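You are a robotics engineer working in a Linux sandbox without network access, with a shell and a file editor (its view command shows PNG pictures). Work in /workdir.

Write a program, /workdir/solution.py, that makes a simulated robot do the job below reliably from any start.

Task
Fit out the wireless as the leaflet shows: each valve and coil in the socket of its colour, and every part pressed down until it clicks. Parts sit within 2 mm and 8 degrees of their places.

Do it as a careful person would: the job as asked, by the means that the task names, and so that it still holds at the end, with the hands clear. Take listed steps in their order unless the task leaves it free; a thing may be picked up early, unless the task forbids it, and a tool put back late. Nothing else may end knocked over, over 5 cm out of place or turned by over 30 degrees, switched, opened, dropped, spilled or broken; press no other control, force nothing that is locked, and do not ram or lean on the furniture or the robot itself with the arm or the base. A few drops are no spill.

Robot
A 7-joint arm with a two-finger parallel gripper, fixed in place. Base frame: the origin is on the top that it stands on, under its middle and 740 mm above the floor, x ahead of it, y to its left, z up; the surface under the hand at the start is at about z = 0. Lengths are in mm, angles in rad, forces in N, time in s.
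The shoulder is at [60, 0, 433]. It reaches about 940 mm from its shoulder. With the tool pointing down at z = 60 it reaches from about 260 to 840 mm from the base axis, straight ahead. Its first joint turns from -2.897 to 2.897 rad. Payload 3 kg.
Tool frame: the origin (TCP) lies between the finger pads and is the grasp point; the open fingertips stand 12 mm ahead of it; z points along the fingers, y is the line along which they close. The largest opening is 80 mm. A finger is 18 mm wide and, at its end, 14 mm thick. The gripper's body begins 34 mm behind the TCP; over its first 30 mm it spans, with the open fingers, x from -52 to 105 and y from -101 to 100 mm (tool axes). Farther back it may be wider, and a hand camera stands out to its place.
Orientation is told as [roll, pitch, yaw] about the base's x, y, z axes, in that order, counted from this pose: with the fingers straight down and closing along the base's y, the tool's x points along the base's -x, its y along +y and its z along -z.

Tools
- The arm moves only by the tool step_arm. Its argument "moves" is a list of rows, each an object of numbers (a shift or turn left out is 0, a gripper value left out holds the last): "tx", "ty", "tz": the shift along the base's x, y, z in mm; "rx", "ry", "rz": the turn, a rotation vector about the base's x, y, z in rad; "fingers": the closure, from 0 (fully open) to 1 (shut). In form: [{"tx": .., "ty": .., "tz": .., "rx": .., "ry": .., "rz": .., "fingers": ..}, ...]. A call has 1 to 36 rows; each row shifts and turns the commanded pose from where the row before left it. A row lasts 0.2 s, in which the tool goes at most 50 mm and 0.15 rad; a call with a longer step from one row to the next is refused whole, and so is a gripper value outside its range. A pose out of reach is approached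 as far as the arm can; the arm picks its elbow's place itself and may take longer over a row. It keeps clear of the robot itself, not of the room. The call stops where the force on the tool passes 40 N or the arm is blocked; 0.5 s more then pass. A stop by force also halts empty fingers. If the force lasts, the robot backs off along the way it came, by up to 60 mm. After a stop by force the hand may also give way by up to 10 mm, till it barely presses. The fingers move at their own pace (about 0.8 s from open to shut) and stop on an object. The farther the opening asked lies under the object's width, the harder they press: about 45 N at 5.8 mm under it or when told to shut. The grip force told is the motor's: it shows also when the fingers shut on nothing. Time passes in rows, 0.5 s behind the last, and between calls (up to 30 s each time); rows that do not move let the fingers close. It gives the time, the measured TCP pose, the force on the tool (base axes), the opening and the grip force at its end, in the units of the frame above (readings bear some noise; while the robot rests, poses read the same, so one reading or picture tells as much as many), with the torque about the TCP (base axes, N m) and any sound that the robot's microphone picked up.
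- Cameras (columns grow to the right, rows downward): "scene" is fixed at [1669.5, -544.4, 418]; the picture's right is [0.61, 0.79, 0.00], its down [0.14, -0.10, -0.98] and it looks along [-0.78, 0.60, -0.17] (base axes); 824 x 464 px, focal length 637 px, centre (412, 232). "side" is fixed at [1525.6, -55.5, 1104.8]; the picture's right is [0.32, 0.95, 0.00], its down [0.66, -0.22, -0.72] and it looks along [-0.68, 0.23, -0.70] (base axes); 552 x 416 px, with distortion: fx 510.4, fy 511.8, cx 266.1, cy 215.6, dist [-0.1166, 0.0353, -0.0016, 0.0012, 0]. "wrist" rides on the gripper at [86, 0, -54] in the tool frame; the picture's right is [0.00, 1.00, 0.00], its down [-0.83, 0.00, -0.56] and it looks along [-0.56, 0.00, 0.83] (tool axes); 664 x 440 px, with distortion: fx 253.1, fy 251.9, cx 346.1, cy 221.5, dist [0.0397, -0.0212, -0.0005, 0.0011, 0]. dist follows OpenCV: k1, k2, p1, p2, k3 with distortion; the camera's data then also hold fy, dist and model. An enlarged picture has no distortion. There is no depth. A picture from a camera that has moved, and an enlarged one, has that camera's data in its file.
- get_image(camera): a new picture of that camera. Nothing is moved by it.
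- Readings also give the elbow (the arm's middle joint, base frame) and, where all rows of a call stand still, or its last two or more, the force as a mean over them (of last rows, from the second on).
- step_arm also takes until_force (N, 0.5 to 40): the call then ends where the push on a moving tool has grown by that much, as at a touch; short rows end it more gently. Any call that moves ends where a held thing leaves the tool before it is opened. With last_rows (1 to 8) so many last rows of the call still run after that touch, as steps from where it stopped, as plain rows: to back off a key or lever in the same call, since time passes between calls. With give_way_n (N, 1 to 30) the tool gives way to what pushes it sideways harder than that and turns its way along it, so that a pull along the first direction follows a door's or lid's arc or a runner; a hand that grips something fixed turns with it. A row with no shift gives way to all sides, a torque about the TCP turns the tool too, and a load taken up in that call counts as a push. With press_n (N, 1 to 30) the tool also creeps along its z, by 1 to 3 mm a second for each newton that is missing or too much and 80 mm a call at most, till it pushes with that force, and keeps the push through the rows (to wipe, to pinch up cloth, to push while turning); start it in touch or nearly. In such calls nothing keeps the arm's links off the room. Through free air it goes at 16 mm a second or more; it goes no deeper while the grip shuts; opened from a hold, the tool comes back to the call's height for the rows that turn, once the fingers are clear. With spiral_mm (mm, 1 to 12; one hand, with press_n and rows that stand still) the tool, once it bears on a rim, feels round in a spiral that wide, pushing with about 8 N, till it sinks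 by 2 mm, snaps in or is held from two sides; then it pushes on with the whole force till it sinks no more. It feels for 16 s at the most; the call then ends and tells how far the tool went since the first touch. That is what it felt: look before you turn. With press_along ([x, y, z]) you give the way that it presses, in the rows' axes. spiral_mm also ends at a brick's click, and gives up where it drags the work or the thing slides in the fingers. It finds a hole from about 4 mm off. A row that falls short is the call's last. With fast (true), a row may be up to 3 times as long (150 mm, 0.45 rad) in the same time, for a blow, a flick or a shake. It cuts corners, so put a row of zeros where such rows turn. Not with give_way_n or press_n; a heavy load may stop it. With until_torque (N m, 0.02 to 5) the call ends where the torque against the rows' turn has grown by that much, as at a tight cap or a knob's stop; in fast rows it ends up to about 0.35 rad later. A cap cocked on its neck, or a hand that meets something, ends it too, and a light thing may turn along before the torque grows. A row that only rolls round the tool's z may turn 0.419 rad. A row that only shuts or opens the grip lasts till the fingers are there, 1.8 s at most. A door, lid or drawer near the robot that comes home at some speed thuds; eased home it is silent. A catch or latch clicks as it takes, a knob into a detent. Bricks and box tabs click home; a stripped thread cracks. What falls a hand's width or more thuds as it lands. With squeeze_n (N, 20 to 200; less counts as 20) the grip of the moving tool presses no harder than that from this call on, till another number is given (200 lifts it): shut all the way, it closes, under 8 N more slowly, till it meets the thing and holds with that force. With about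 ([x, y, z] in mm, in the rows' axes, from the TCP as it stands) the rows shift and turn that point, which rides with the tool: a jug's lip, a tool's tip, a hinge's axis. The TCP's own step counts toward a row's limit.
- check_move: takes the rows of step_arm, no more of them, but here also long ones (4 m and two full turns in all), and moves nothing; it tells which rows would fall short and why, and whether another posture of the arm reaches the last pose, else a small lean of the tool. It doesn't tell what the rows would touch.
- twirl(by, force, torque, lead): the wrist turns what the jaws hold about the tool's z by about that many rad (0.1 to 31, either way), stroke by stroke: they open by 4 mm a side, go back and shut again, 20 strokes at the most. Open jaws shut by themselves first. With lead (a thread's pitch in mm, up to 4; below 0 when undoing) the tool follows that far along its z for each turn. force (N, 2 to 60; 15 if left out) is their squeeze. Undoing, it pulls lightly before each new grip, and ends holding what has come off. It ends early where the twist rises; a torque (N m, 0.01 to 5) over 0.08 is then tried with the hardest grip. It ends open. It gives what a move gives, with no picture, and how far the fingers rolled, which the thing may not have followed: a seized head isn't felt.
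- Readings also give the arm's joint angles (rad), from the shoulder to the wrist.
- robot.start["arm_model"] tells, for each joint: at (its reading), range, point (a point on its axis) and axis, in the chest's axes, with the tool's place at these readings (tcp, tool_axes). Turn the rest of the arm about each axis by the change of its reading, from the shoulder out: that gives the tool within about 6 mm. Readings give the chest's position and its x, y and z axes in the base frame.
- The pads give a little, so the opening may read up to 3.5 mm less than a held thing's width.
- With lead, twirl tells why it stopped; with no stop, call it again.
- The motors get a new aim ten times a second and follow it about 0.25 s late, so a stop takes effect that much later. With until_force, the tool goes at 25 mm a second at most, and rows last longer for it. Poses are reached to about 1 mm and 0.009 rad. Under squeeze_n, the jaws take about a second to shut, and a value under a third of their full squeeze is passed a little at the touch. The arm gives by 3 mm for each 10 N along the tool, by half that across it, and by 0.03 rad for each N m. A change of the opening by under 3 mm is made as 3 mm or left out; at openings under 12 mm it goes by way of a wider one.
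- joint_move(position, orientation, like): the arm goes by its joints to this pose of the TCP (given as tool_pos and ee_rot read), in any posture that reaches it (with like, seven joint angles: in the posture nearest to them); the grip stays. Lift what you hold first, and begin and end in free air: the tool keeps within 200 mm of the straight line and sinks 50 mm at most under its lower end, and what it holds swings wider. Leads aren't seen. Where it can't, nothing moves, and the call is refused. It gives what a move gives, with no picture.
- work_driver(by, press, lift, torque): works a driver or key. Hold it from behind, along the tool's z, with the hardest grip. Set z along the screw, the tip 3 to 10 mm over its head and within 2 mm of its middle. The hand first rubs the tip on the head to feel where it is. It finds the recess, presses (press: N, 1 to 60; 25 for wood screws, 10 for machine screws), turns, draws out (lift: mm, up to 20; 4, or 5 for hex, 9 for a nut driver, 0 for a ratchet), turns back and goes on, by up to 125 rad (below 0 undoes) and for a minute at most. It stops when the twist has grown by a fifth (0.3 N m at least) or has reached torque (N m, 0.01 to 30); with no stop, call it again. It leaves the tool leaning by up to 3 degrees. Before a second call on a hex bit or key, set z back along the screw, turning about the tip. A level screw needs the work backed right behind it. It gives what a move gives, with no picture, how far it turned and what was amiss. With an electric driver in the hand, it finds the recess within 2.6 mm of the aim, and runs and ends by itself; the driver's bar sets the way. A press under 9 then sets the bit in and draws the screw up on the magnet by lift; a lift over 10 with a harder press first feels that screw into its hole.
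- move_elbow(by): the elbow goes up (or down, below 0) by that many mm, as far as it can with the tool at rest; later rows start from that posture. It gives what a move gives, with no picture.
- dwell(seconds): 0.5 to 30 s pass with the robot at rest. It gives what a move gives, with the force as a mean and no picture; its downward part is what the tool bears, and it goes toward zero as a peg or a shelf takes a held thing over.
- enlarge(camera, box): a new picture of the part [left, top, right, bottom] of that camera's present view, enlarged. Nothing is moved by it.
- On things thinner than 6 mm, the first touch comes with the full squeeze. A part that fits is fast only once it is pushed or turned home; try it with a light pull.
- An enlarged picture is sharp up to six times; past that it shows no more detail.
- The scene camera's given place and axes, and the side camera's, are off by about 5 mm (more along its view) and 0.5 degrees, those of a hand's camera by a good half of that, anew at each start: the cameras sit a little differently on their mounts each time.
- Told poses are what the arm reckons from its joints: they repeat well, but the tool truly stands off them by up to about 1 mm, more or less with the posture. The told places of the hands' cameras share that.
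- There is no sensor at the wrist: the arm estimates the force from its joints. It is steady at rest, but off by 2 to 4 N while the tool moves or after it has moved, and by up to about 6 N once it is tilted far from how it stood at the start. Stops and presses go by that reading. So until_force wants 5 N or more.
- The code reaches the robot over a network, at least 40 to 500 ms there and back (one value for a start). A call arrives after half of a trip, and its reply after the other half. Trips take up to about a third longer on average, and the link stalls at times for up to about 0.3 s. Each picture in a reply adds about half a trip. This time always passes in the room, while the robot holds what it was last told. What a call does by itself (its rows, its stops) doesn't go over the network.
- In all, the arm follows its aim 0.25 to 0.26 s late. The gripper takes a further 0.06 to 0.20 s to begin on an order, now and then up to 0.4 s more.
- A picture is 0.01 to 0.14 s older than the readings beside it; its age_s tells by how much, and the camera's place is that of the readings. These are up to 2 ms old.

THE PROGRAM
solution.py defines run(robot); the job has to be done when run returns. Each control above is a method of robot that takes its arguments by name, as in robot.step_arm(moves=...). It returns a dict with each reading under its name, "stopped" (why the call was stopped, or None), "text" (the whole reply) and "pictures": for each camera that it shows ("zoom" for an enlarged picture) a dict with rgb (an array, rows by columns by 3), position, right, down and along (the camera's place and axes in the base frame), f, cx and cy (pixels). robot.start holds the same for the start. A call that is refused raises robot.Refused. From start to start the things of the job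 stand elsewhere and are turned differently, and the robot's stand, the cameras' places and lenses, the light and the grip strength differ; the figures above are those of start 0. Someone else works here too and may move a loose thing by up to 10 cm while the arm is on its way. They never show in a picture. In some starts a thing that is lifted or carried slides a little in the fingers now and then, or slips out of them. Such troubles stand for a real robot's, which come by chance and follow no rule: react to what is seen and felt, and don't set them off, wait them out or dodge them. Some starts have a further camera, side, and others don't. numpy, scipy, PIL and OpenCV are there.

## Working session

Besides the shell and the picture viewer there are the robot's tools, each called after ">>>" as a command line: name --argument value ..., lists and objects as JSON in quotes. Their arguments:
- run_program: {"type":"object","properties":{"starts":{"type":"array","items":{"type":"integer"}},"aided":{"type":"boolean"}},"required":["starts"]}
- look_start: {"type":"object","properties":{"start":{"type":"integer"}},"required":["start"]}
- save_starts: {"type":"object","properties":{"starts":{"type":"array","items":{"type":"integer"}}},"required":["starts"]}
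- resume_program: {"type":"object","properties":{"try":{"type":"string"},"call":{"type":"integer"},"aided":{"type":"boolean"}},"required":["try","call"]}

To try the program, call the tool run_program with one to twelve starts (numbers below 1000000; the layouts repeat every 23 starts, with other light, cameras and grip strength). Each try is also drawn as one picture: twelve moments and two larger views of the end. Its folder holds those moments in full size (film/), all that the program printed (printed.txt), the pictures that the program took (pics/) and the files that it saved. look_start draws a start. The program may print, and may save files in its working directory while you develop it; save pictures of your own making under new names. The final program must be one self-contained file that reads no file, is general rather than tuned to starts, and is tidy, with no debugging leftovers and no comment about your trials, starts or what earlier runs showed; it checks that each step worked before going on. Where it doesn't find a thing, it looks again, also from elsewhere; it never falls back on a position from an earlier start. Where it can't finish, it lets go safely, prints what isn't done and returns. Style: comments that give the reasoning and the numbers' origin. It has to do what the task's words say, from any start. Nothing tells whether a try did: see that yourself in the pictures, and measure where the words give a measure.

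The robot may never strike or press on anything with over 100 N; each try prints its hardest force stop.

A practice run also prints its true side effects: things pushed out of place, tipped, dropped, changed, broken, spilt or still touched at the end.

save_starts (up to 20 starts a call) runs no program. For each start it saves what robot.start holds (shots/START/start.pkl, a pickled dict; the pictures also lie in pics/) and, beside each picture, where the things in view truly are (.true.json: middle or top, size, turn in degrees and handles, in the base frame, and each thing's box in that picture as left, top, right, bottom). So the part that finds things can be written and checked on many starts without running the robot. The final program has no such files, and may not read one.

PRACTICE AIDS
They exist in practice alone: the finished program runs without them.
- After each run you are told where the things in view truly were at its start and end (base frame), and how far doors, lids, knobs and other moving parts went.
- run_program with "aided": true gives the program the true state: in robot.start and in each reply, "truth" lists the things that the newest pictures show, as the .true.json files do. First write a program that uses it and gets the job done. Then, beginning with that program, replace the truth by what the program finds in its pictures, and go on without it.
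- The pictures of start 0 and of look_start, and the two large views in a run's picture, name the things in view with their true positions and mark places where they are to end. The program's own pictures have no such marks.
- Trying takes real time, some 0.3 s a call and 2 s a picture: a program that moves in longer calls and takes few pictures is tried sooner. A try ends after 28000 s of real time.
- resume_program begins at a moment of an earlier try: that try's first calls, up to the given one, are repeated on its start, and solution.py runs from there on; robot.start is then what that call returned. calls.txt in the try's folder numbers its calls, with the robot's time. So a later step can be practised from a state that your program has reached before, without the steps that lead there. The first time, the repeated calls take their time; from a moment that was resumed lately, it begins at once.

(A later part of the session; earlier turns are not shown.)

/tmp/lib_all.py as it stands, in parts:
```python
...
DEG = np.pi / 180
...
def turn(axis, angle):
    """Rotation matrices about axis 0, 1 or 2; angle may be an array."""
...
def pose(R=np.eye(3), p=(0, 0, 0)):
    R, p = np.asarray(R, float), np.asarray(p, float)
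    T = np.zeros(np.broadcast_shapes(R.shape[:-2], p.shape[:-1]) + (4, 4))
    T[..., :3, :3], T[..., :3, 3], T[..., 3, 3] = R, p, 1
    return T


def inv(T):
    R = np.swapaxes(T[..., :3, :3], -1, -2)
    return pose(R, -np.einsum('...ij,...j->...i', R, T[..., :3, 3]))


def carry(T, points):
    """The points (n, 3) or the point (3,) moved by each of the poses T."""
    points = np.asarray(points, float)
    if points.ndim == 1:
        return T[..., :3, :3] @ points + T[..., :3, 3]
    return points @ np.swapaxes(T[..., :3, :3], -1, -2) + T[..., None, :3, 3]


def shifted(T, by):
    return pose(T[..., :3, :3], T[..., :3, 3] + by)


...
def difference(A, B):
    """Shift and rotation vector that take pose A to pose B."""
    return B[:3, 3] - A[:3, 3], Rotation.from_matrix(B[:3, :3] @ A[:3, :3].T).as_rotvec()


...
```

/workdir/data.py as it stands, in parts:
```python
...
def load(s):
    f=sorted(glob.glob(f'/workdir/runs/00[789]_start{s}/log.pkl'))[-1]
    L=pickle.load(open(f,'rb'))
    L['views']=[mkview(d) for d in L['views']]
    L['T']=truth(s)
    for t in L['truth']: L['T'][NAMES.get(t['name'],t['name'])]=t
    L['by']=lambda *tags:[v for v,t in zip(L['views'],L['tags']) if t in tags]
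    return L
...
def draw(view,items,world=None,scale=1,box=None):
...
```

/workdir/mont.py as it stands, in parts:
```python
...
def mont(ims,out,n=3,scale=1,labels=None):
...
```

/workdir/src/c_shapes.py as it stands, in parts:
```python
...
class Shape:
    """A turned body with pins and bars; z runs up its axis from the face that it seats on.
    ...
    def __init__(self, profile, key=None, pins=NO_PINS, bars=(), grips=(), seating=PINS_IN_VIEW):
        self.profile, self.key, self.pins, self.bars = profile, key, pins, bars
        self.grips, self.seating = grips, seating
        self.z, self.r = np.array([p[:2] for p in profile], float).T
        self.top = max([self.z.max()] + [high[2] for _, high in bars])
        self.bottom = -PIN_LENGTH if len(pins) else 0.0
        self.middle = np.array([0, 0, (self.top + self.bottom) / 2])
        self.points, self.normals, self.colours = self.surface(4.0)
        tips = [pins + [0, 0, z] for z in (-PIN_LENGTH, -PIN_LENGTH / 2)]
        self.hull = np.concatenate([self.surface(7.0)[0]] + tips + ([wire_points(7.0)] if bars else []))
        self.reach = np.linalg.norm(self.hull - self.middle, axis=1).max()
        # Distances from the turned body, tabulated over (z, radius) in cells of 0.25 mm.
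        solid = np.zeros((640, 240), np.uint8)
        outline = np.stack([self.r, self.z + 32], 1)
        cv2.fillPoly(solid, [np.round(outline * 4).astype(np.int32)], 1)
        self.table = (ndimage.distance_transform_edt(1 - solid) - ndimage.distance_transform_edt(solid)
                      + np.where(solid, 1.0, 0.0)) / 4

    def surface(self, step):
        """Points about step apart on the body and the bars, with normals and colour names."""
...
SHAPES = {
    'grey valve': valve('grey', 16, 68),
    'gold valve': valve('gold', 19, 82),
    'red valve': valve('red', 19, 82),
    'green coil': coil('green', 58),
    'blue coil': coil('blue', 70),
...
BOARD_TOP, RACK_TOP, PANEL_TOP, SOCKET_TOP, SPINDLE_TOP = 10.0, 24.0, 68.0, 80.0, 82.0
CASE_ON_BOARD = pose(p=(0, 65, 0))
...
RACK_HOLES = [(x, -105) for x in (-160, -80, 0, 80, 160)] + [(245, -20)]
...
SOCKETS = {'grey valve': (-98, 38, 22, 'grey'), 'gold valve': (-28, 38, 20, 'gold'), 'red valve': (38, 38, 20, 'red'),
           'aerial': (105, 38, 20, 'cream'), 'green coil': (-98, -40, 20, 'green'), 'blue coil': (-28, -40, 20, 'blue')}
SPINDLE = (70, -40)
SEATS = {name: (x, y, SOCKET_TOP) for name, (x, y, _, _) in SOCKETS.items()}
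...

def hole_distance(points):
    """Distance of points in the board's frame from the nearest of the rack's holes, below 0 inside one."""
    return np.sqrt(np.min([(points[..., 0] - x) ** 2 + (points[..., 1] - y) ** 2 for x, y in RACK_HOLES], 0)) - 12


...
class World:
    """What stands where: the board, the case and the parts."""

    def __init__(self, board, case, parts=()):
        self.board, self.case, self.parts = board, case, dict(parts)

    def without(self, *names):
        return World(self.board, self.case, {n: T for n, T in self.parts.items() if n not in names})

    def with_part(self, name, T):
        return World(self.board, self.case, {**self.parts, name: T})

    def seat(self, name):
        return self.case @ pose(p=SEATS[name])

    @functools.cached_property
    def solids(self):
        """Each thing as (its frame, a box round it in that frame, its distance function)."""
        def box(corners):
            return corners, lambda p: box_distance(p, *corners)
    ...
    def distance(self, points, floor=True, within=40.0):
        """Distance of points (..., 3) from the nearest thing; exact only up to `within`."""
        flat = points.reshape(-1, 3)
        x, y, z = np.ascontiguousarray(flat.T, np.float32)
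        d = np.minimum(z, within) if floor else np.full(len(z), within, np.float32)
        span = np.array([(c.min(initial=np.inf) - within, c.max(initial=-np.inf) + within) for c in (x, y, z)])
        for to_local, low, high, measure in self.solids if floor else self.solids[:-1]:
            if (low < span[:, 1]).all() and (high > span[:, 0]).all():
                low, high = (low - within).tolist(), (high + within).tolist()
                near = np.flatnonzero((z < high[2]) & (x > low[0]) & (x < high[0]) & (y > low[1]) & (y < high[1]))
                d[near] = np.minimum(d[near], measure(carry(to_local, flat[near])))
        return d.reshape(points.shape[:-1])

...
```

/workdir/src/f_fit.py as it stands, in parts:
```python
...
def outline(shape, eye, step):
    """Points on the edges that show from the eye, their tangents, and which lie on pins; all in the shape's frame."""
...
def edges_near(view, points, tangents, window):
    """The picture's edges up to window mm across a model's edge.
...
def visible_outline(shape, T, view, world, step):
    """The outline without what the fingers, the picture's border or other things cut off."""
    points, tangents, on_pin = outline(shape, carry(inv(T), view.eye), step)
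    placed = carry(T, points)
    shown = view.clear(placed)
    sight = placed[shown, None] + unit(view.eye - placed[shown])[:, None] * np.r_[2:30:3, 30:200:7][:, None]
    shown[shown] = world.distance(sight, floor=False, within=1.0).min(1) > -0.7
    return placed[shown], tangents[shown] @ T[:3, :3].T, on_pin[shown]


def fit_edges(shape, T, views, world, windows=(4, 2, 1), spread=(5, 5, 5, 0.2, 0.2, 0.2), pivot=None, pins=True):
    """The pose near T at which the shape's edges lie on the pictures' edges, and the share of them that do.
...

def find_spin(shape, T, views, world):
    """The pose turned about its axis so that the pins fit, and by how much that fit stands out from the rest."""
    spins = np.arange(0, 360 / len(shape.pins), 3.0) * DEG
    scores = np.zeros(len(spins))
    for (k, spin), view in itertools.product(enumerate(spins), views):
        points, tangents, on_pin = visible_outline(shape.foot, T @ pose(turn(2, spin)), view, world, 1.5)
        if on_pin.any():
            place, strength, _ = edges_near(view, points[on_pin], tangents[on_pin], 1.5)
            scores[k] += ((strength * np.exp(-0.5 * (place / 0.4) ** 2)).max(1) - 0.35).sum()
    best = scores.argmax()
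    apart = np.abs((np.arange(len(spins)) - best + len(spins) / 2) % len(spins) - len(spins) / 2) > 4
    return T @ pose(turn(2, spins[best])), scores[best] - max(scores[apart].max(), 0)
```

```bash
cd /workdir; cat data.py collect.py t9.py t11.py t13.py mont.py; ls runs; ls runs/006*; cat e3.py explib.py
```

```text
import glob,pickle,json,numpy as np
src=''.join(open(f).read() for f in sorted(glob.glob('/workdir/src/[a-z]_*.py')))
open('/tmp/lib_all.py','w').write(src)
exec(compile(src,'/tmp/lib_all.py','exec'))
from mont import mont
NAMES={'grey radio valve':'grey valve','gold radio valve':'gold valve','red radio valve':'red valve','green tuning coil':'green coil','blue tuning coil':'blue coil','frame aerial':'aerial','screening can':'can','tuning knob':'knob','wireless case':'case','beige work board':'board','wireless leaflet':'leaflet'}
def mkview(d):
    v=View.__new__(View); v.__dict__.update(d); v.rgb=np.asarray(v.rgb,np.float32); return v
def truth(s):
    T={}
    for f in glob.glob(f'/workdir/shots/{s%23}/pics/*.true.json'):
        for t in json.load(open(f))['things']: T[NAMES.get(t['name'],t['name'])]=t
    return T
def load(s):
    f=sorted(glob.glob(f'/workdir/runs/00[789]_start{s}/log.pkl'))[-1]
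    L=pickle.load(open(f,'rb'))
    L['views']=[mkview(d) for d in L['views']]
    L['T']=truth(s)
    for t in L['truth']: L['T'][NAMES.get(t['name'],t['name'])]=t
    L['by']=lambda *tags:[v for v,t in zip(L['views'],L['tags']) if t in tags]
    return L
def oldview(p,corr=np.eye(4)):
    st=p['state']; tool=pose(Rotation.from_euler('xyz',st['ee_rot']).as_matrix()@FINGERS_DOWN,st['tool_pos'])
    return View(p,inv(tool)@camera_pose(p),corr,st['gripper_width'])
def draw(view,items,world=None,scale=1,box=None):
    im=cv2.resize(view.rgb.clip(0,255).astype(np.uint8),None,fx=scale,fy=scale,interpolation=cv2.INTER_CUBIC)
    far=pose(p=(5000,0,0))
    for shape,T in items:
        shape=SHAPES[shape] if isinstance(shape,str) else shape
        P,_,pin=visible_outline(shape,T,view,world or World(far,far),1.5)
        for (u,v),k in zip((view.project(P)+.5)*scale-.5,pin):
            cv2.circle(im,(int(u*16),int(v*16)),12,(0,255,255) if k else (255,0,255),-1,cv2.LINE_AA,4)
    return im
def crop(view,im,p,r,scale=1,size=200):
    uv=(view.project(p)+.5)*scale; rr=r*view.f/np.linalg.norm(p-view.eye)*scale
    M=np.array([[size/2/rr,0,size/2-uv[0]*size/2/rr],[0,size/2/rr,size/2-uv[1]*size/2/rr]])
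    return cv2.warpAffine(im,M,(size,size),flags=cv2.INTER_AREA if rr>size/2 else cv2.INTER_LINEAR)
import pickle,time
def run(robot):
    t0=time.time()
    arm=Arm(robot); cam=Camera(arm); log={'views':[],'tags':[]}
    def keep(v,tag):
        log['views'].append(dict(v.__dict__,rgb=v.rgb.astype(np.uint8),q=arm.q)); log['tags'].append(tag); return v
    far=pose(p=(5000,0,0)); empty=World(far,far)
    case=None
    a0=np.arctan2(arm.tool[1,3],arm.tool[0,3])
    for az in (a0,a0+0.8,a0-0.8,a0+1.6,a0-1.6):
        T=pose(turn(2,az)@turn(1,20*DEG)@FINGERS_DOWN,[450*np.cos(az),450*np.sin(az),420])
        arm.travel(empty,arm.best_posture(empty,T[None])[1])
        case=spot_case(keep(cam.shoot(),'scan'))
        if case is not None: break
    print('case',case[:3,3],np.arctan2(case[1,0],case[0,0])/DEG)
    world=World(case@inv(CASE_ON_BOARD),case)
    views=[]
    mid=carry(case,(0,0,SOCKET_TOP)); corners=carry(case,grid((-135,140),(-75,75),[SOCKET_TOP]))
    back=np.arctan2(-mid[1],-mid[0])
    for az,lean in ((0,5),(0,40),(90,35),(-90,35)):
        az_,l_=grid(back+(az+np.array([0,-20,20]))*DEG,np.array([lean,lean*.7])*DEG).T
        cam.aim(world,mid,from_above(az_,l_),(270,320),np.arange(6)*.1)
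        views.append(keep(cam.shoot(corners),'cal'))
    case,cam.correction,n=fit_case(views,case)
    print('case',case[:3,3],np.arctan2(case[1,0],case[0,0])/DEG,n,difference(np.eye(4),cam.correction))
    world=World(case@inv(CASE_ON_BOARD),case)
    for x,y in ((-190,-20),(-190,-200),(170,-200),(190,-20)):
        c=carry(world.board,(x,y,20))
        az_,l_=grid(np.arange(0,360,45)*DEG,np.array([3,12,24,36])*DEG).T
        cam.aim(world,c,from_above(az_,l_),(420,380),l_*3,side=case[:3,0])
        keep(cam.shoot(carry(world.board,grid((x-330,x+330),(y-220,y+220),[20]))),'survey')
    r=robot.get_image(camera='scene')
    log.update(case=case,correction=cam.correction,told_mount=cam.told_mount,truth=robot.start.get('truth',[])+r.get('truth',[]),lens={k:v for k,v in cam.lens.items() if k!='rgb'})
    pickle.dump(log,open('log.pkl','wb'))
    print('real',time.time()-t0,'cpu',time.process_time())
from data import *
import time,sys
GT=pickle.load(open('gt.pkl','rb'))
for s in eval(sys.argv[1]):
    D=load(s); G=GT[s]; case=G['case']; t0=time.time()
    world=World(case@inv(CASE_ON_BOARD),case)
    for v in D['views']: v.camera=v.told@G['corr']
    white=grey_socket_colour(D['by']('cal'),case)
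    S=Search(D['by']('survey','cal'),world,white)
    region=carry(world.board,grid(spaced(-450,450,7),spaced(-410,200,7),(22,38,60)))
    region=region[world.distance(region)>8]
    out=[]
    order=('red valve','blue coil','green coil','gold valve','can','grey valve','knob','aerial')
    for name in order:
        T,q,a=S.find(name,region); S.place(name,T)
    for name in order:
        T,q,a=S.find(name,region,S.world.parts[name]); sh=SHAPES[name]; U=G['parts'][name]
        T,sc=fit_edges(sh,T,S.views,S.world.without(name),(6,4,2),pins=False); S.place(name,T)
        e=np.linalg.norm(carry(T,sh.middle)-carry(U,sh.middle)); an=np.arccos(np.clip(T[:3,2]@U[:3,2],-1,1))/DEG
        out.append('%s %.1f/%.2f %.0f,%.0f%s'%(name[:4],q,sc,e,an,' !!' if e>5 or an>12 else ''))
    print(s,'|'.join(out),round(time.time()-t0),flush=True)
from data import *
import time,sys
GT=pickle.load(open('gt.pkl','rb'))
def desc(name,G):
    z=G[:3,2]; a=np.arctan2(-G[2,0],-z[2])/DEG
    return 's%.0f a%.0f'%(G[2,3],a)
for s in eval(sys.argv[1]):
    G=GT[s]; case=G['case']; t0=time.time()
    world=World(case@inv(CASE_ON_BOARD),case,G['parts']); out=[]
    for name in sum(STEPS,()):
        known=name in('aerial','can','knob')
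        seat=seat_costs(world,name)
        on=onward_costs(world,name,known)
        c,g,w=best_grip(world,name,on)
        txt='%s seat %.1f/%.0f%% '%(name[:4],seat.min(),100*np.isfinite(seat.min(0)).mean())
        if np.isfinite(c): txt+='%.1f %s'%(c,desc(name,g))
        else:
            bare=World(world.board,case,{name:world.parts[name]})
            txt+='NONE' if not np.isfinite(best_grip(bare,name)[0]) else 'BLOCKED'
        if not lifts_free(world,name): txt+=' UNDER'
        out.append(txt); world=world.with_part(name,world.seat(name))
    print(s,' | '.join(out),round(time.time()-t0),flush=True)
from data import *
import time,sys
np.set_printoptions(suppress=True,precision=1,linewidth=160)
GT=pickle.load(open('gt.pkl','rb'))
for s,name in eval(sys.argv[1]):
    G=GT[s]; case=G['case']; t0=time.time()
    world=World(case@inv(CASE_ON_BOARD),case,G['parts'])
    for it in range(6):
        if can_take(world,name): print(s,name,'takeable',round(time.time()-t0)); break
        try: other,push=way_to_free(world,name,list(world.parts))
        except Setback as e: print(s,e); break
        if push is None: print(s,name,'remove',other); world=world.without(other)
        else:
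            B=inv(world.board)@push[0]; st=world.board[:3,:3].T@push[2]
            print(s,name,'push',other,'tcp',B[:3,3],'z',B[:3,2],'y',B[:3,1],'stroke',st,round(time.time()-t0),flush=True)
            world=world.with_part(other,shifted(world.parts[other],push[2]-6*unit(push[2])))
import sys,pickle,numpy as np
from PIL import Image, ImageDraw
def mont(ims,out,n=3,scale=1,labels=None):
    ims=[Image.fromarray(np.asarray(i)) if not isinstance(i,Image.Image) else i for i in ims]
    w=max(i.width for i in ims);h=max(i.height for i in ims)
    M=Image.new('RGB',(w*n,h*((len(ims)+n-1)//n)))
    for k,i in enumerate(ims):
        M.paste(i,((k%n)*w,(k//n)*h))
        if labels: ImageDraw.Draw(M).text(((k%n)*w+3,(k//n)*h+3),str(labels[k]),fill=(255,255,0))
    if scale!=1: M=M.resize((int(M.width*scale),int(M.height*scale)),Image.LANCZOS)
    M.save(out)
if __name__=='__main__':
    L=pickle.load(open(sys.argv[1]+'/log.pkl','rb'))
    idx=eval(sys.argv[2]); n=int(sys.argv[3]) if len(sys.argv)>3 else 3
    mont([L[i]['rgb'] for i in idx],sys.argv[4] if len(sys.argv)>4 else '/workdir/pics/a.png',n,labels=[f"{i} {L[i]['name']}" for i in idx])
003_start0
004_start0
005_start0
006_start2
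007_start1
007_start16
008_start0
008_start10
008_start11
008_start2
008_start3
008_start4
008_start5
008_start6
008_start7
008_start8
008_start9
009_start12
009_start13
009_start14
009_start15
009_start17
009_start18
009_start19
009_start20
009_start21
009_start22
calls.txt
film
film.png
log.pkl
pics
printed.txt
solution.py
def show(r,tag=''):
    print(tag,r['tool_pos'],r['ee_rot'],'F',r['wrist_force'],'T',r['torque'],r['gripper_width'],r['grip_force'],r['stopped'],{k:v for k,v in r.items() if k not in ('stopped', 'text', 'time_s', 'tool_pos', 'ee_rot', 'wrist_force', 'torque', 'gripper_width', 'grip_force', 'joint angles', 'elbow', "joints allow a turn about the tool's z of", 'chest position', 'chest axes', 'truth', 'pictures')})
def fine(b,p,R):
    for i in range(4):
        d=np.array(p)-b.p; w=Rot.from_matrix(R@b.R.T).as_rotvec()
        if np.linalg.norm(d)<.3 and np.linalg.norm(w)<.004: break
        b.go(p,R)
def run(robot):
    b=B(robot)
    b.go([640,-345,200],R0); fine(b,[640,-345,130],R0); fine(b,[640,-345,24+52],R0)
    b.grip(1,squeeze_n=40); show(b.last)
    b.go([640,-345,170],R0); b.pic('wrist',[240,200,450,400],'held')
    print(b.log[-1]['truth'])
    b.go([518,-137,170],R0)
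    for off,yaw in ((4,0),(3,0),(2,0),(1,0),(0,25),(0,15),(0,8),(0,0)):
        R=Rz(yaw*D)@R0
        print('== off',off,yaw)
        fine(b,[518+off,-137,80+52+15],R)
        b.last=robot.step_arm(moves=[{'tz':-2}]*9,until_force=8); show(b.last,'touch')
        b.pic('wrist',[280,180,410,300],'touch%d'%off); print([t for t in b.log[-1]['truth'] if 'red' in t['name']])
        if off==0 and yaw==0: break
        b.go(b.p+[0,0,20]); show(b.last,'up')
    for i in range(8):
        b.last=robot.step_arm(moves=[{'tz':-1}]*2); show(b.last,'push')
    print(b.last['text'])
    b.pic('wrist',[280,180,410,300],'pushed'); print([t for t in b.log[-1]['truth'] if 'red' in t['name']])
    b.grip(0); b.go(b.p+[0,0,100]); b.pic('wrist')
    b.save()
import numpy as np, pickle, time
from scipy.spatial.transform import Rotation as Rot
R0=np.diag([-1.,1,-1])
def rot_of(r): return Rot.from_euler('xyz',r['ee_rot']).as_matrix()@R0
def rpy(R): return Rot.from_matrix(R@R0).as_euler('xyz').tolist()
def Rz(a): return Rot.from_euler('z',a).as_matrix()
def Ry(a): return Rot.from_euler('y',a).as_matrix()
def Rx(a): return Rot.from_euler('x',a).as_matrix()
D=np.pi/180
class B:
    def __init__(s,robot):
        s.r=robot; s.last=robot.start; s.log=[]
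    @property
    def p(s): return np.array(s.last['tool_pos'])
    @property
    def R(s): return rot_of(s.last)
    def go(s,p,R=None,step=40,f=None,**k):
        R=s.R if R is None else R
        d=np.array(p)-s.p; w=Rot.from_matrix(R@s.R.T).as_rotvec()
        n=int(max(1,np.ceil(np.linalg.norm(d)/step),np.ceil(np.linalg.norm(w)/.13)))
        row=dict(zip(('tx','ty','tz','rx','ry','rz'),map(float,list(d/n)+list(w/n))))
        if f is not None: row['fingers']=f
        while n>0:
            s.last=s.r.step_arm(moves=[row]*min(n,36),**k); n-=36
        print('go',np.round(p,1),'->',s.last['tool_pos'],s.last['ee_rot'],s.last['stopped'],np.round(s.last['joint angles'],2),s.last['wrist_force'])
        return s.last
    def grip(s,f,**k):
        s.last=s.r.step_arm(moves=[{'fingers':f}],**k); print('grip',s.last['gripper_width'],s.last['grip_force']); return s.last
    def pic(s,cam='wrist',box=None,name=''):
        r=s.r.get_image(camera=cam) if box is None else s.r.enlarge(camera=cam,box=[float(x) for x in box])
        p=dict(r['pictures'][cam if box is None else 'zoom']); p['state']={k:v for k,v in s.last.items() if k!='pictures'}; p['name']=name; p['truth']=r.get('truth')
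        s.log.append(p); return p
    def look(s,target,dist,yaw,pitch=0,zoom=3,name=''):
        # camera axis through target
        R=Rz(yaw)@Ry(pitch)@R0
        al=R@np.array([-.5616,0,.8274]); c=np.array(target)-al*dist
        s.go(c-R@np.array([86,0,-54.]),R)
        w,h=332/zoom,220/zoom
        return s.pic('wrist',[346-w,221-h,346+w,221+h],name)
    def save(s): pickle.dump(s.log,open('log.pkl','wb'))
```

View /workdir/start0/pics/000_side.png

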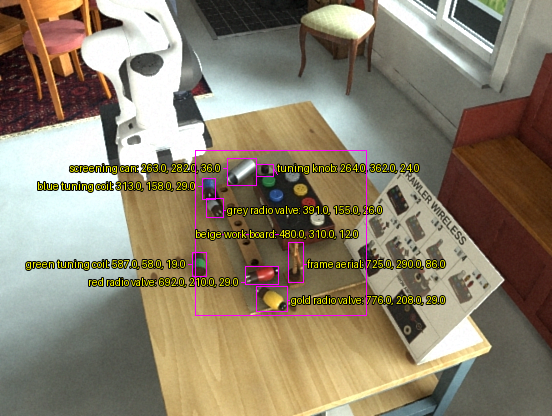

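```bash
cd /workdir; cat > v1.py <<'E'
from data import *
ims=[]
for s in (10,3):
    D=load(s); ims+= [v.rgb.astype(np.uint8) for v in D['by']('survey')]
    print(ims[-1].shape)
mont(ims,'pics/a.png',4,0.6)
L=pickle.load(open('runs/006_start2/log.pkl','rb'))
print([(l['name'],l['rgb'].shape,l['f']) for l in L])
mont([L[0]['rgb'],L[1]['rgb'],L[-3]['rgb'],L[-2]['rgb']],'pics/b.png',2,0.8)
E
python v1.py; cat runs/006_start2/printed.txt | cut -c1-260 | tail -32
```

```text
(441, 664, 3)
(441, 664, 3)
[('held', (441, 664, 3), 561.4), ('touch4', (441, 664, 3), 927.2), ('touch3', (441, 664, 3), 927.2), ('touch2', (441, 664, 3), 927.2), ('touch1', (441, 664, 3), 927.2), ('touch0', (441, 664, 3), 927.2), ('touch0', (441, 664, 3), 927.2), ('touch0', (441, 664, 3), 927.2), ('touch0', (441, 664, 3), 927.2), ('pushed', (441, 664, 3), 927.2), ('', (440, 664, 3), 253.1)]
go [ 517.7 -136.4  162.2] -> [518.0, -136.5, 162.5] [-0.004, -0.002, 0.136] None [-0.19  0.34 -0.09  2.46  0.08  0.34 -0.48] [-2.0, 1.2, 0.8]
up [518.0, -136.5, 162.5] [-0.004, -0.002, 0.136] F [-2.0, 1.2, 0.8] T [-0.3, -0.07, 0.04] 37.0 34.9 None {}
== off 0 0
go [ 518 -137  147] -> [518.6, -137.2, 147.3] [0.002, 0.002, 0.005] None [-0.17  0.39 -0.1   2.44  0.12  0.32 -0.39] [-0.7, -0.7, 0.0]
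go [ 518 -137  147] -> [518.4, -137.2, 147.1] [0.001, 0.002, -0.003] None [-0.17  0.39 -0.1   2.44  0.13  0.32 -0.38] [-0.7, -1.3, 0.3]
go [ 518 -137  147] -> [517.3, -137.0, 146.5] [0.001, 0.002, -0.003] None [-0.17  0.39 -0.1   2.45  0.13  0.31 -0.38] [-1.0, -0.7, -0.1]
go [ 518 -137  147] -> [517.3, -136.8, 147.5] [0.0, -0.006, 0.003] None [-0.18  0.38 -0.1   2.45  0.13  0.3  -0.39] [-0.9, -0.6, 0.1]
touch [517.7, -137.0, 136.9] [0.0, -0.006, 0.003] F [-0.2, -2.3, 0.3] T [0.19, 0.04, 0.05] 37.0 34.5 stopped in row 8: the force on the tool changed by as much as was asked; the commanded pose now lies on the row's line, as far along as the tool got {'stopped 
[{'name': 'red radio valve', 'centre': [518.0, -137.0, 121.0], 'size': [38.0, 38.0, 93.0], 'yaw': 0.0, 'tilt': 0, 'foot_top_z': [74.0, 168.0]}]
push [517.8, -137.1, 136.9] [0.002, -0.006, 0.003] F [-1.2, -2.2, 3.3] T [0.22, 0.1, 0.04] 37.0 34.7 None {}
push [517.9, -137.1, 136.9] [0.002, -0.004, 0.003] F [-2.5, -1.8, 8.3] T [0.24, 0.2, 0.05] 37.0 35.3 None {}
push [518.6, -137.2, 136.4] [0.002, -0.002, 0.004] F [-3.2, -1.6, 11.8] T [0.22, 0.26, 0.09] 37.0 35.2 None {}
push [518.7, -137.2, 135.9] [0.002, -0.007, 0.003] F [-2.5, -1.3, 14.7] T [0.21, 0.29, 0.06] 37.0 35.1 None {}
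push [518.9, -137.3, 135.2] [0.002, -0.007, 0.003] F [-3.2, -1.0, 17.8] T [0.3, 0.25, 0.02] 37.0 35.2 None {}
push [519.8, -137.2, 135.0] [0.002, -0.009, 0.002] F [-4.3, -0.1, 20.7] T [0.2, 0.25, 0.02] 37.0 35.9 None {}
push [519.7, -137.2, 132.1] [0.0, -0.01, 0.002] F [-2.4, -1.2, 19.5] T [0.06, 0.19, 0.11] 37.0 35.5 None {'heard': 'snap'}
push [519.6, -137.4, 131.9] [0.002, -0.014, 0.002] F [-2.6, 0.0, 23.9] T [0.03, 0.07, 0.06] 37.0 35.2 None {}
time_s: 81.2
tool_pos: [519.6, -137.4, 131.9]
ee_rot: [0.002, -0.014, 0.002]
wrist_force: [-2.6, 0.0, 23.9]
torque: [0.03, 0.07, 0.06]
gripper_width: 37.0
grip_force: 35.2
joint angles: [-0.192, 0.433, -0.077, 2.438, 0.143, 0.262, -0.4]
elbow: [262.0, -46.0, 685.2]
joints allow a turn about the tool's z of: [3.142, -4.189]
chest position: [-0.2, 0.0, 432.9]
chest axes: [[1.0, 0.0, 0.0004], [0.0, 1.0, -0.0001], [-0.0004, 0.0001, 1.0]]
[{'name': 'red radio valve', 'centre': [520.0, -137.0, 116.0], 'size': [38.0, 38.0, 93.0], 'yaw': 0.0, 'tilt': 2, 'foot_top_z': [69.0, 163.0]}]
grip 79.9 0.0
go [ 519.4 -137.3  231.9] -> [517.8, -137.1, 221.5] [0.0, -0.005, 0.002] None [-0.14  0.18 -0.14  2.48  0.06  0.48 -0.34] [-1.6, -0.9, 0.9]
```

View /workdir/pics/a.png

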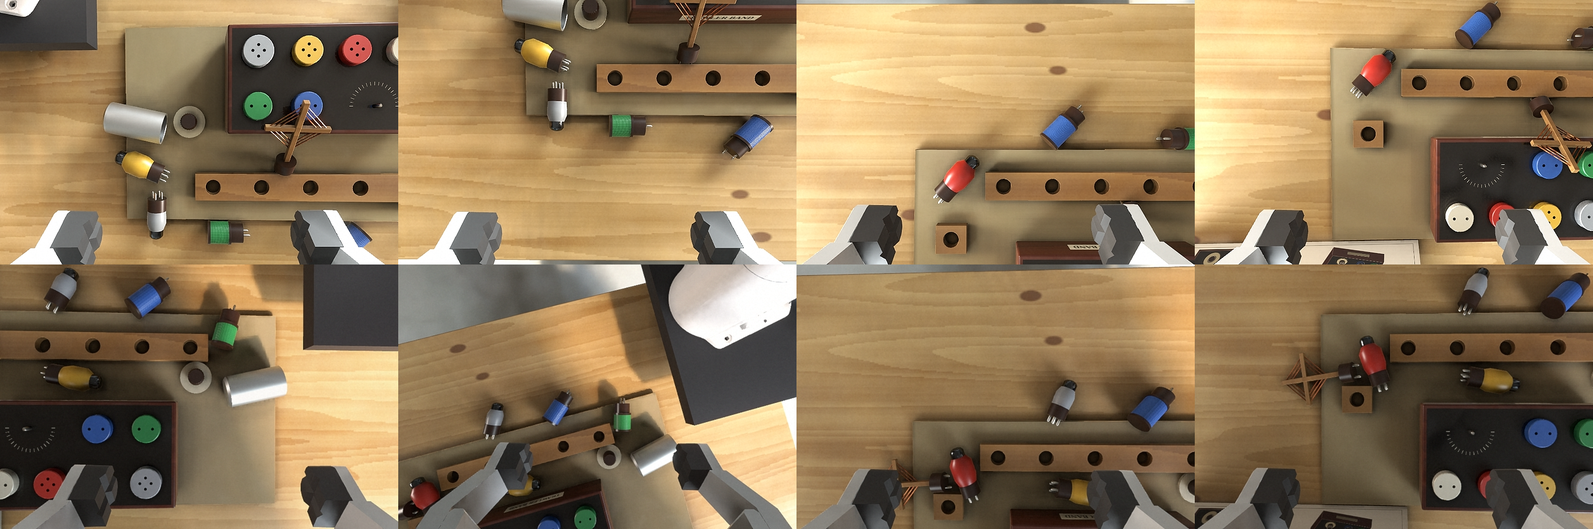

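View /workdir/pics/b.png

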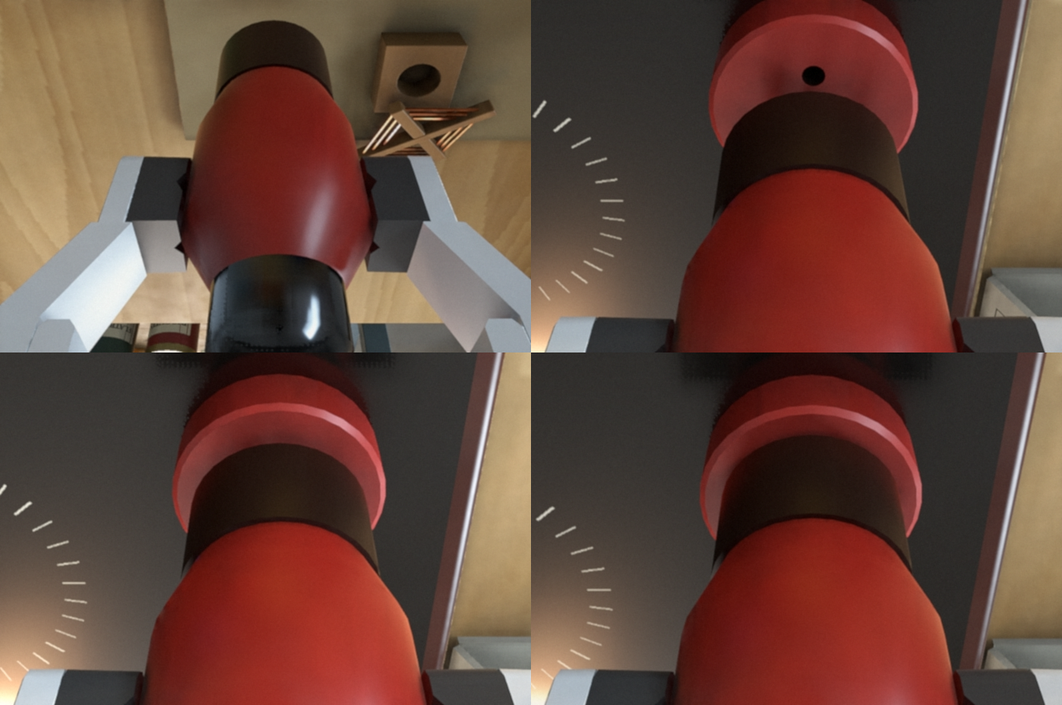

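```bash
cd /workdir; python - <<'E'
import re
def sub(f,a,b,n=1):
    s=open(f).read(); assert s.count(a)>=1,(f,a); open(f,'w').write(s.replace(a,b) if n==0 else s.replace(a,b,n))
f='src/c_shapes.py'
sub(f,'''    """What stands where: the board, the case and the parts."""

    def __init__(self, board, case, parts=()):
        self.board, self.case, self.parts = board, case, dict(parts)

    def without(self, *names):
        return World(self.board, self.case, {n: T for n, T in self.parts.items() if n not in names})

    def with_part(self, name, T):
        return World(self.board, self.case, {**self.parts, name: T})
''','''    """What stands where: the case on its board, and the parts.  All that is under the level counts as solid."""

    def __init__(self, case, parts=(), level=0.0):
        self.case, self.board, self.parts, self.level = case, case @ inv(CASE_ON_BOARD), dict(parts), level

    def without(self, *names):
        return World(self.case, {n: T for n, T in self.parts.items() if n not in names})

    def with_part(self, name, T):
        return World(self.case, {**self.parts, name: T})
''')
sub(f,"d = np.minimum(z, within) if floor","d = np.minimum(z - self.level, within) if floor")
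sub(f,'''        self.points, self.normals, self.colours = self.surface(4.0)
''','''        self.pieces = [(self, np.zeros(3))]
        self.points, self.normals, self.colours = self.surface(4.0)
''')
sub(f,'''def hole_distance(points):''','''class Landmarks:
    """Shapes at fixed places, which are fitted to a picture as one."""

    def __init__(self, pieces):
        self.pieces = [(shape, np.array(place, float)) for shape, place in pieces]


def hole(radius):
    return Shape([(0, radius + 1, 'top'), (0, radius, 'dark'), (0, 0, None)])


def stud(radius, height, bevel):
    return Shape([(-height, 0, 'foot'), (-height, radius, 'side'), (-bevel, radius, 'bevel'),
                  (0, radius - bevel, 'top'), (0, 0, None)])


PIN_HOLE = hole(2.15)
CASE_MARKS = Landmarks([(stud(radius, SOCKET_TOP - PANEL_TOP, 1), (x, y, SOCKET_TOP))
                        for x, y, radius, _ in SOCKETS.values()]
                       + [(PIN_HOLE, pin + SEATS[name]) for name in SOCKETS for pin in SHAPES[name].pins]
                       + [(stud(3, SPINDLE_TOP - PANEL_TOP, 0.5), SPINDLE + (SPINDLE_TOP,))])
RACK_MARKS = Landmarks([(hole(12), (x, y - CASE_ON_BOARD[1, 3], RACK_TOP)) for x, y in RACK_HOLES])


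def hole_distance(points):''')
f='src/f_fit.py'
sub(f,'''    points, tangents, on_pin = outline(shape, carry(inv(T), view.eye), step)
    placed = carry(T, points)
''','''    pieces = [(outline(piece, carry(inv(T), view.eye) - place, step), place) for piece, place in shape.pieces]
    points, tangents, on_pin = map(np.concatenate, zip(*[(p + place, t, pin) for (p, t, pin), place in pieces]))
    placed = carry(T, points)
''')
s=open(f).read()
s=s[:s.index('def find_spin')]+'''def find_spin(shape, T, view, world):
    """For each turn of the part about its axis, how well the pins' edges show in the picture."""
    foot = foot_of(shape)
    scores = np.zeros(len(SPINS))
    for k, spin in enumerate(SPINS[:len(SPINS) // len(shape.pins)]):
        points, tangents, on_pin = visible_outline(foot, T @ pose(turn(2, spin)), view, world, 1.5)
        if on_pin.any():
            place, strength, _ = edges_near(view, points[on_pin], tangents[on_pin], 1.5)
            scores[k::len(SPINS) // len(shape.pins)] = ((strength * np.exp(-0.5 * (place / 0.4) ** 2)).max(1) - 0.35).sum()
    return scores


def best_spin(shape, T, scores):
    """The pose turned to the best of the scores, and by how much that stands out from the rest."""
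    period = len(SPINS) // len(shape.pins)
    best = (scores.argmax() + period // 2) % period - period // 2
    apart = np.abs((np.arange(len(SPINS)) - best + period / 2) % period - period / 2) > 4
    return T @ pose(turn(2, SPINS[best])), scores.max() - max(scores[apart].max(), 0)


SPINS = np.arange(0, 360, 3) * DEG


@functools.cache
def foot_of(shape):
    return Shape(shape.profile[:3] + [(20, 0, None)], pins=shape.pins)
'''
open(f,'w').write(s)
sub('data.py','World(far,far)','World(far)')
for t in ('t9.py','t11.py','t13.py'):
    s=open(t).read().replace('World(case@inv(CASE_ON_BOARD),case','World(case').replace('World(world.board,case','World(case'); open(t,'w').write(s)
E
cat > t14.py <<'E'
from data import *
np.set_printoptions(suppress=True,precision=2,linewidth=160)
GT=pickle.load(open('gt.pkl','rb'))
ims=[]
for s in (10,3,5):
    D=load(s); G=GT[s]; case=G['case']; world=World(case,G['parts'])
    for v in D['by']('cal'):
        v.camera=v.told@G['corr']
        start=shifted(case,np.array([1,-1,.7]))
        T,q=fit_edges(CASE_MARKS,start,[v],world,(3,1.5,1),(1.5,1.5,1.5,.002,.002,.002),pivot=(0,0,80))
        print(s,carry(T,(0,0,80))-carry(case,(0,0,80)),difference(case,T)[1]/DEG,round(q,2))
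    ims.append(draw(v,[(CASE_MARKS,T)],world,2))
mont(ims[:1],'pics/a.png',1)
E
python t14.py
```

```text
10 [-0.01 -0.25  0.45] [ 0.04 -0.01 -0.02] 0.37
10 [0.41 0.02 0.19] [-0.13 -0.03  0.  ] 0.44
10 [-0.28  0.12  0.07] [-0.11 -0.06 -0.03] 0.5
10 [0.08 0.13 0.12] [-0.06 -0.03 -0.01] 0.62
3 [0.07 0.16 0.39] [-0.04 -0.06 -0.02] 0.41
3 [-0.04  0.04  0.34] [0.18 0.06 0.02] 0.48
3 [-0.    0.03 -0.07] [ 0.06 -0.06 -0.02] 0.57
3 [-0.09 -0.02  0.37] [ 0.06 -0.02 -0.05] 0.51
5 [0.1  0.08 0.17] [ 0.05 -0.02 -0.03] 0.5
5 [-0.14 -0.04  0.37] [0.13 0.04 0.03] 0.51
5 [ 0.02 -0.04  0.03] [ 0.04 -0.05 -0.01] 0.53
5 [-0.03  0.02  0.38] [ 0.01  0.03 -0.03] 0.46
```

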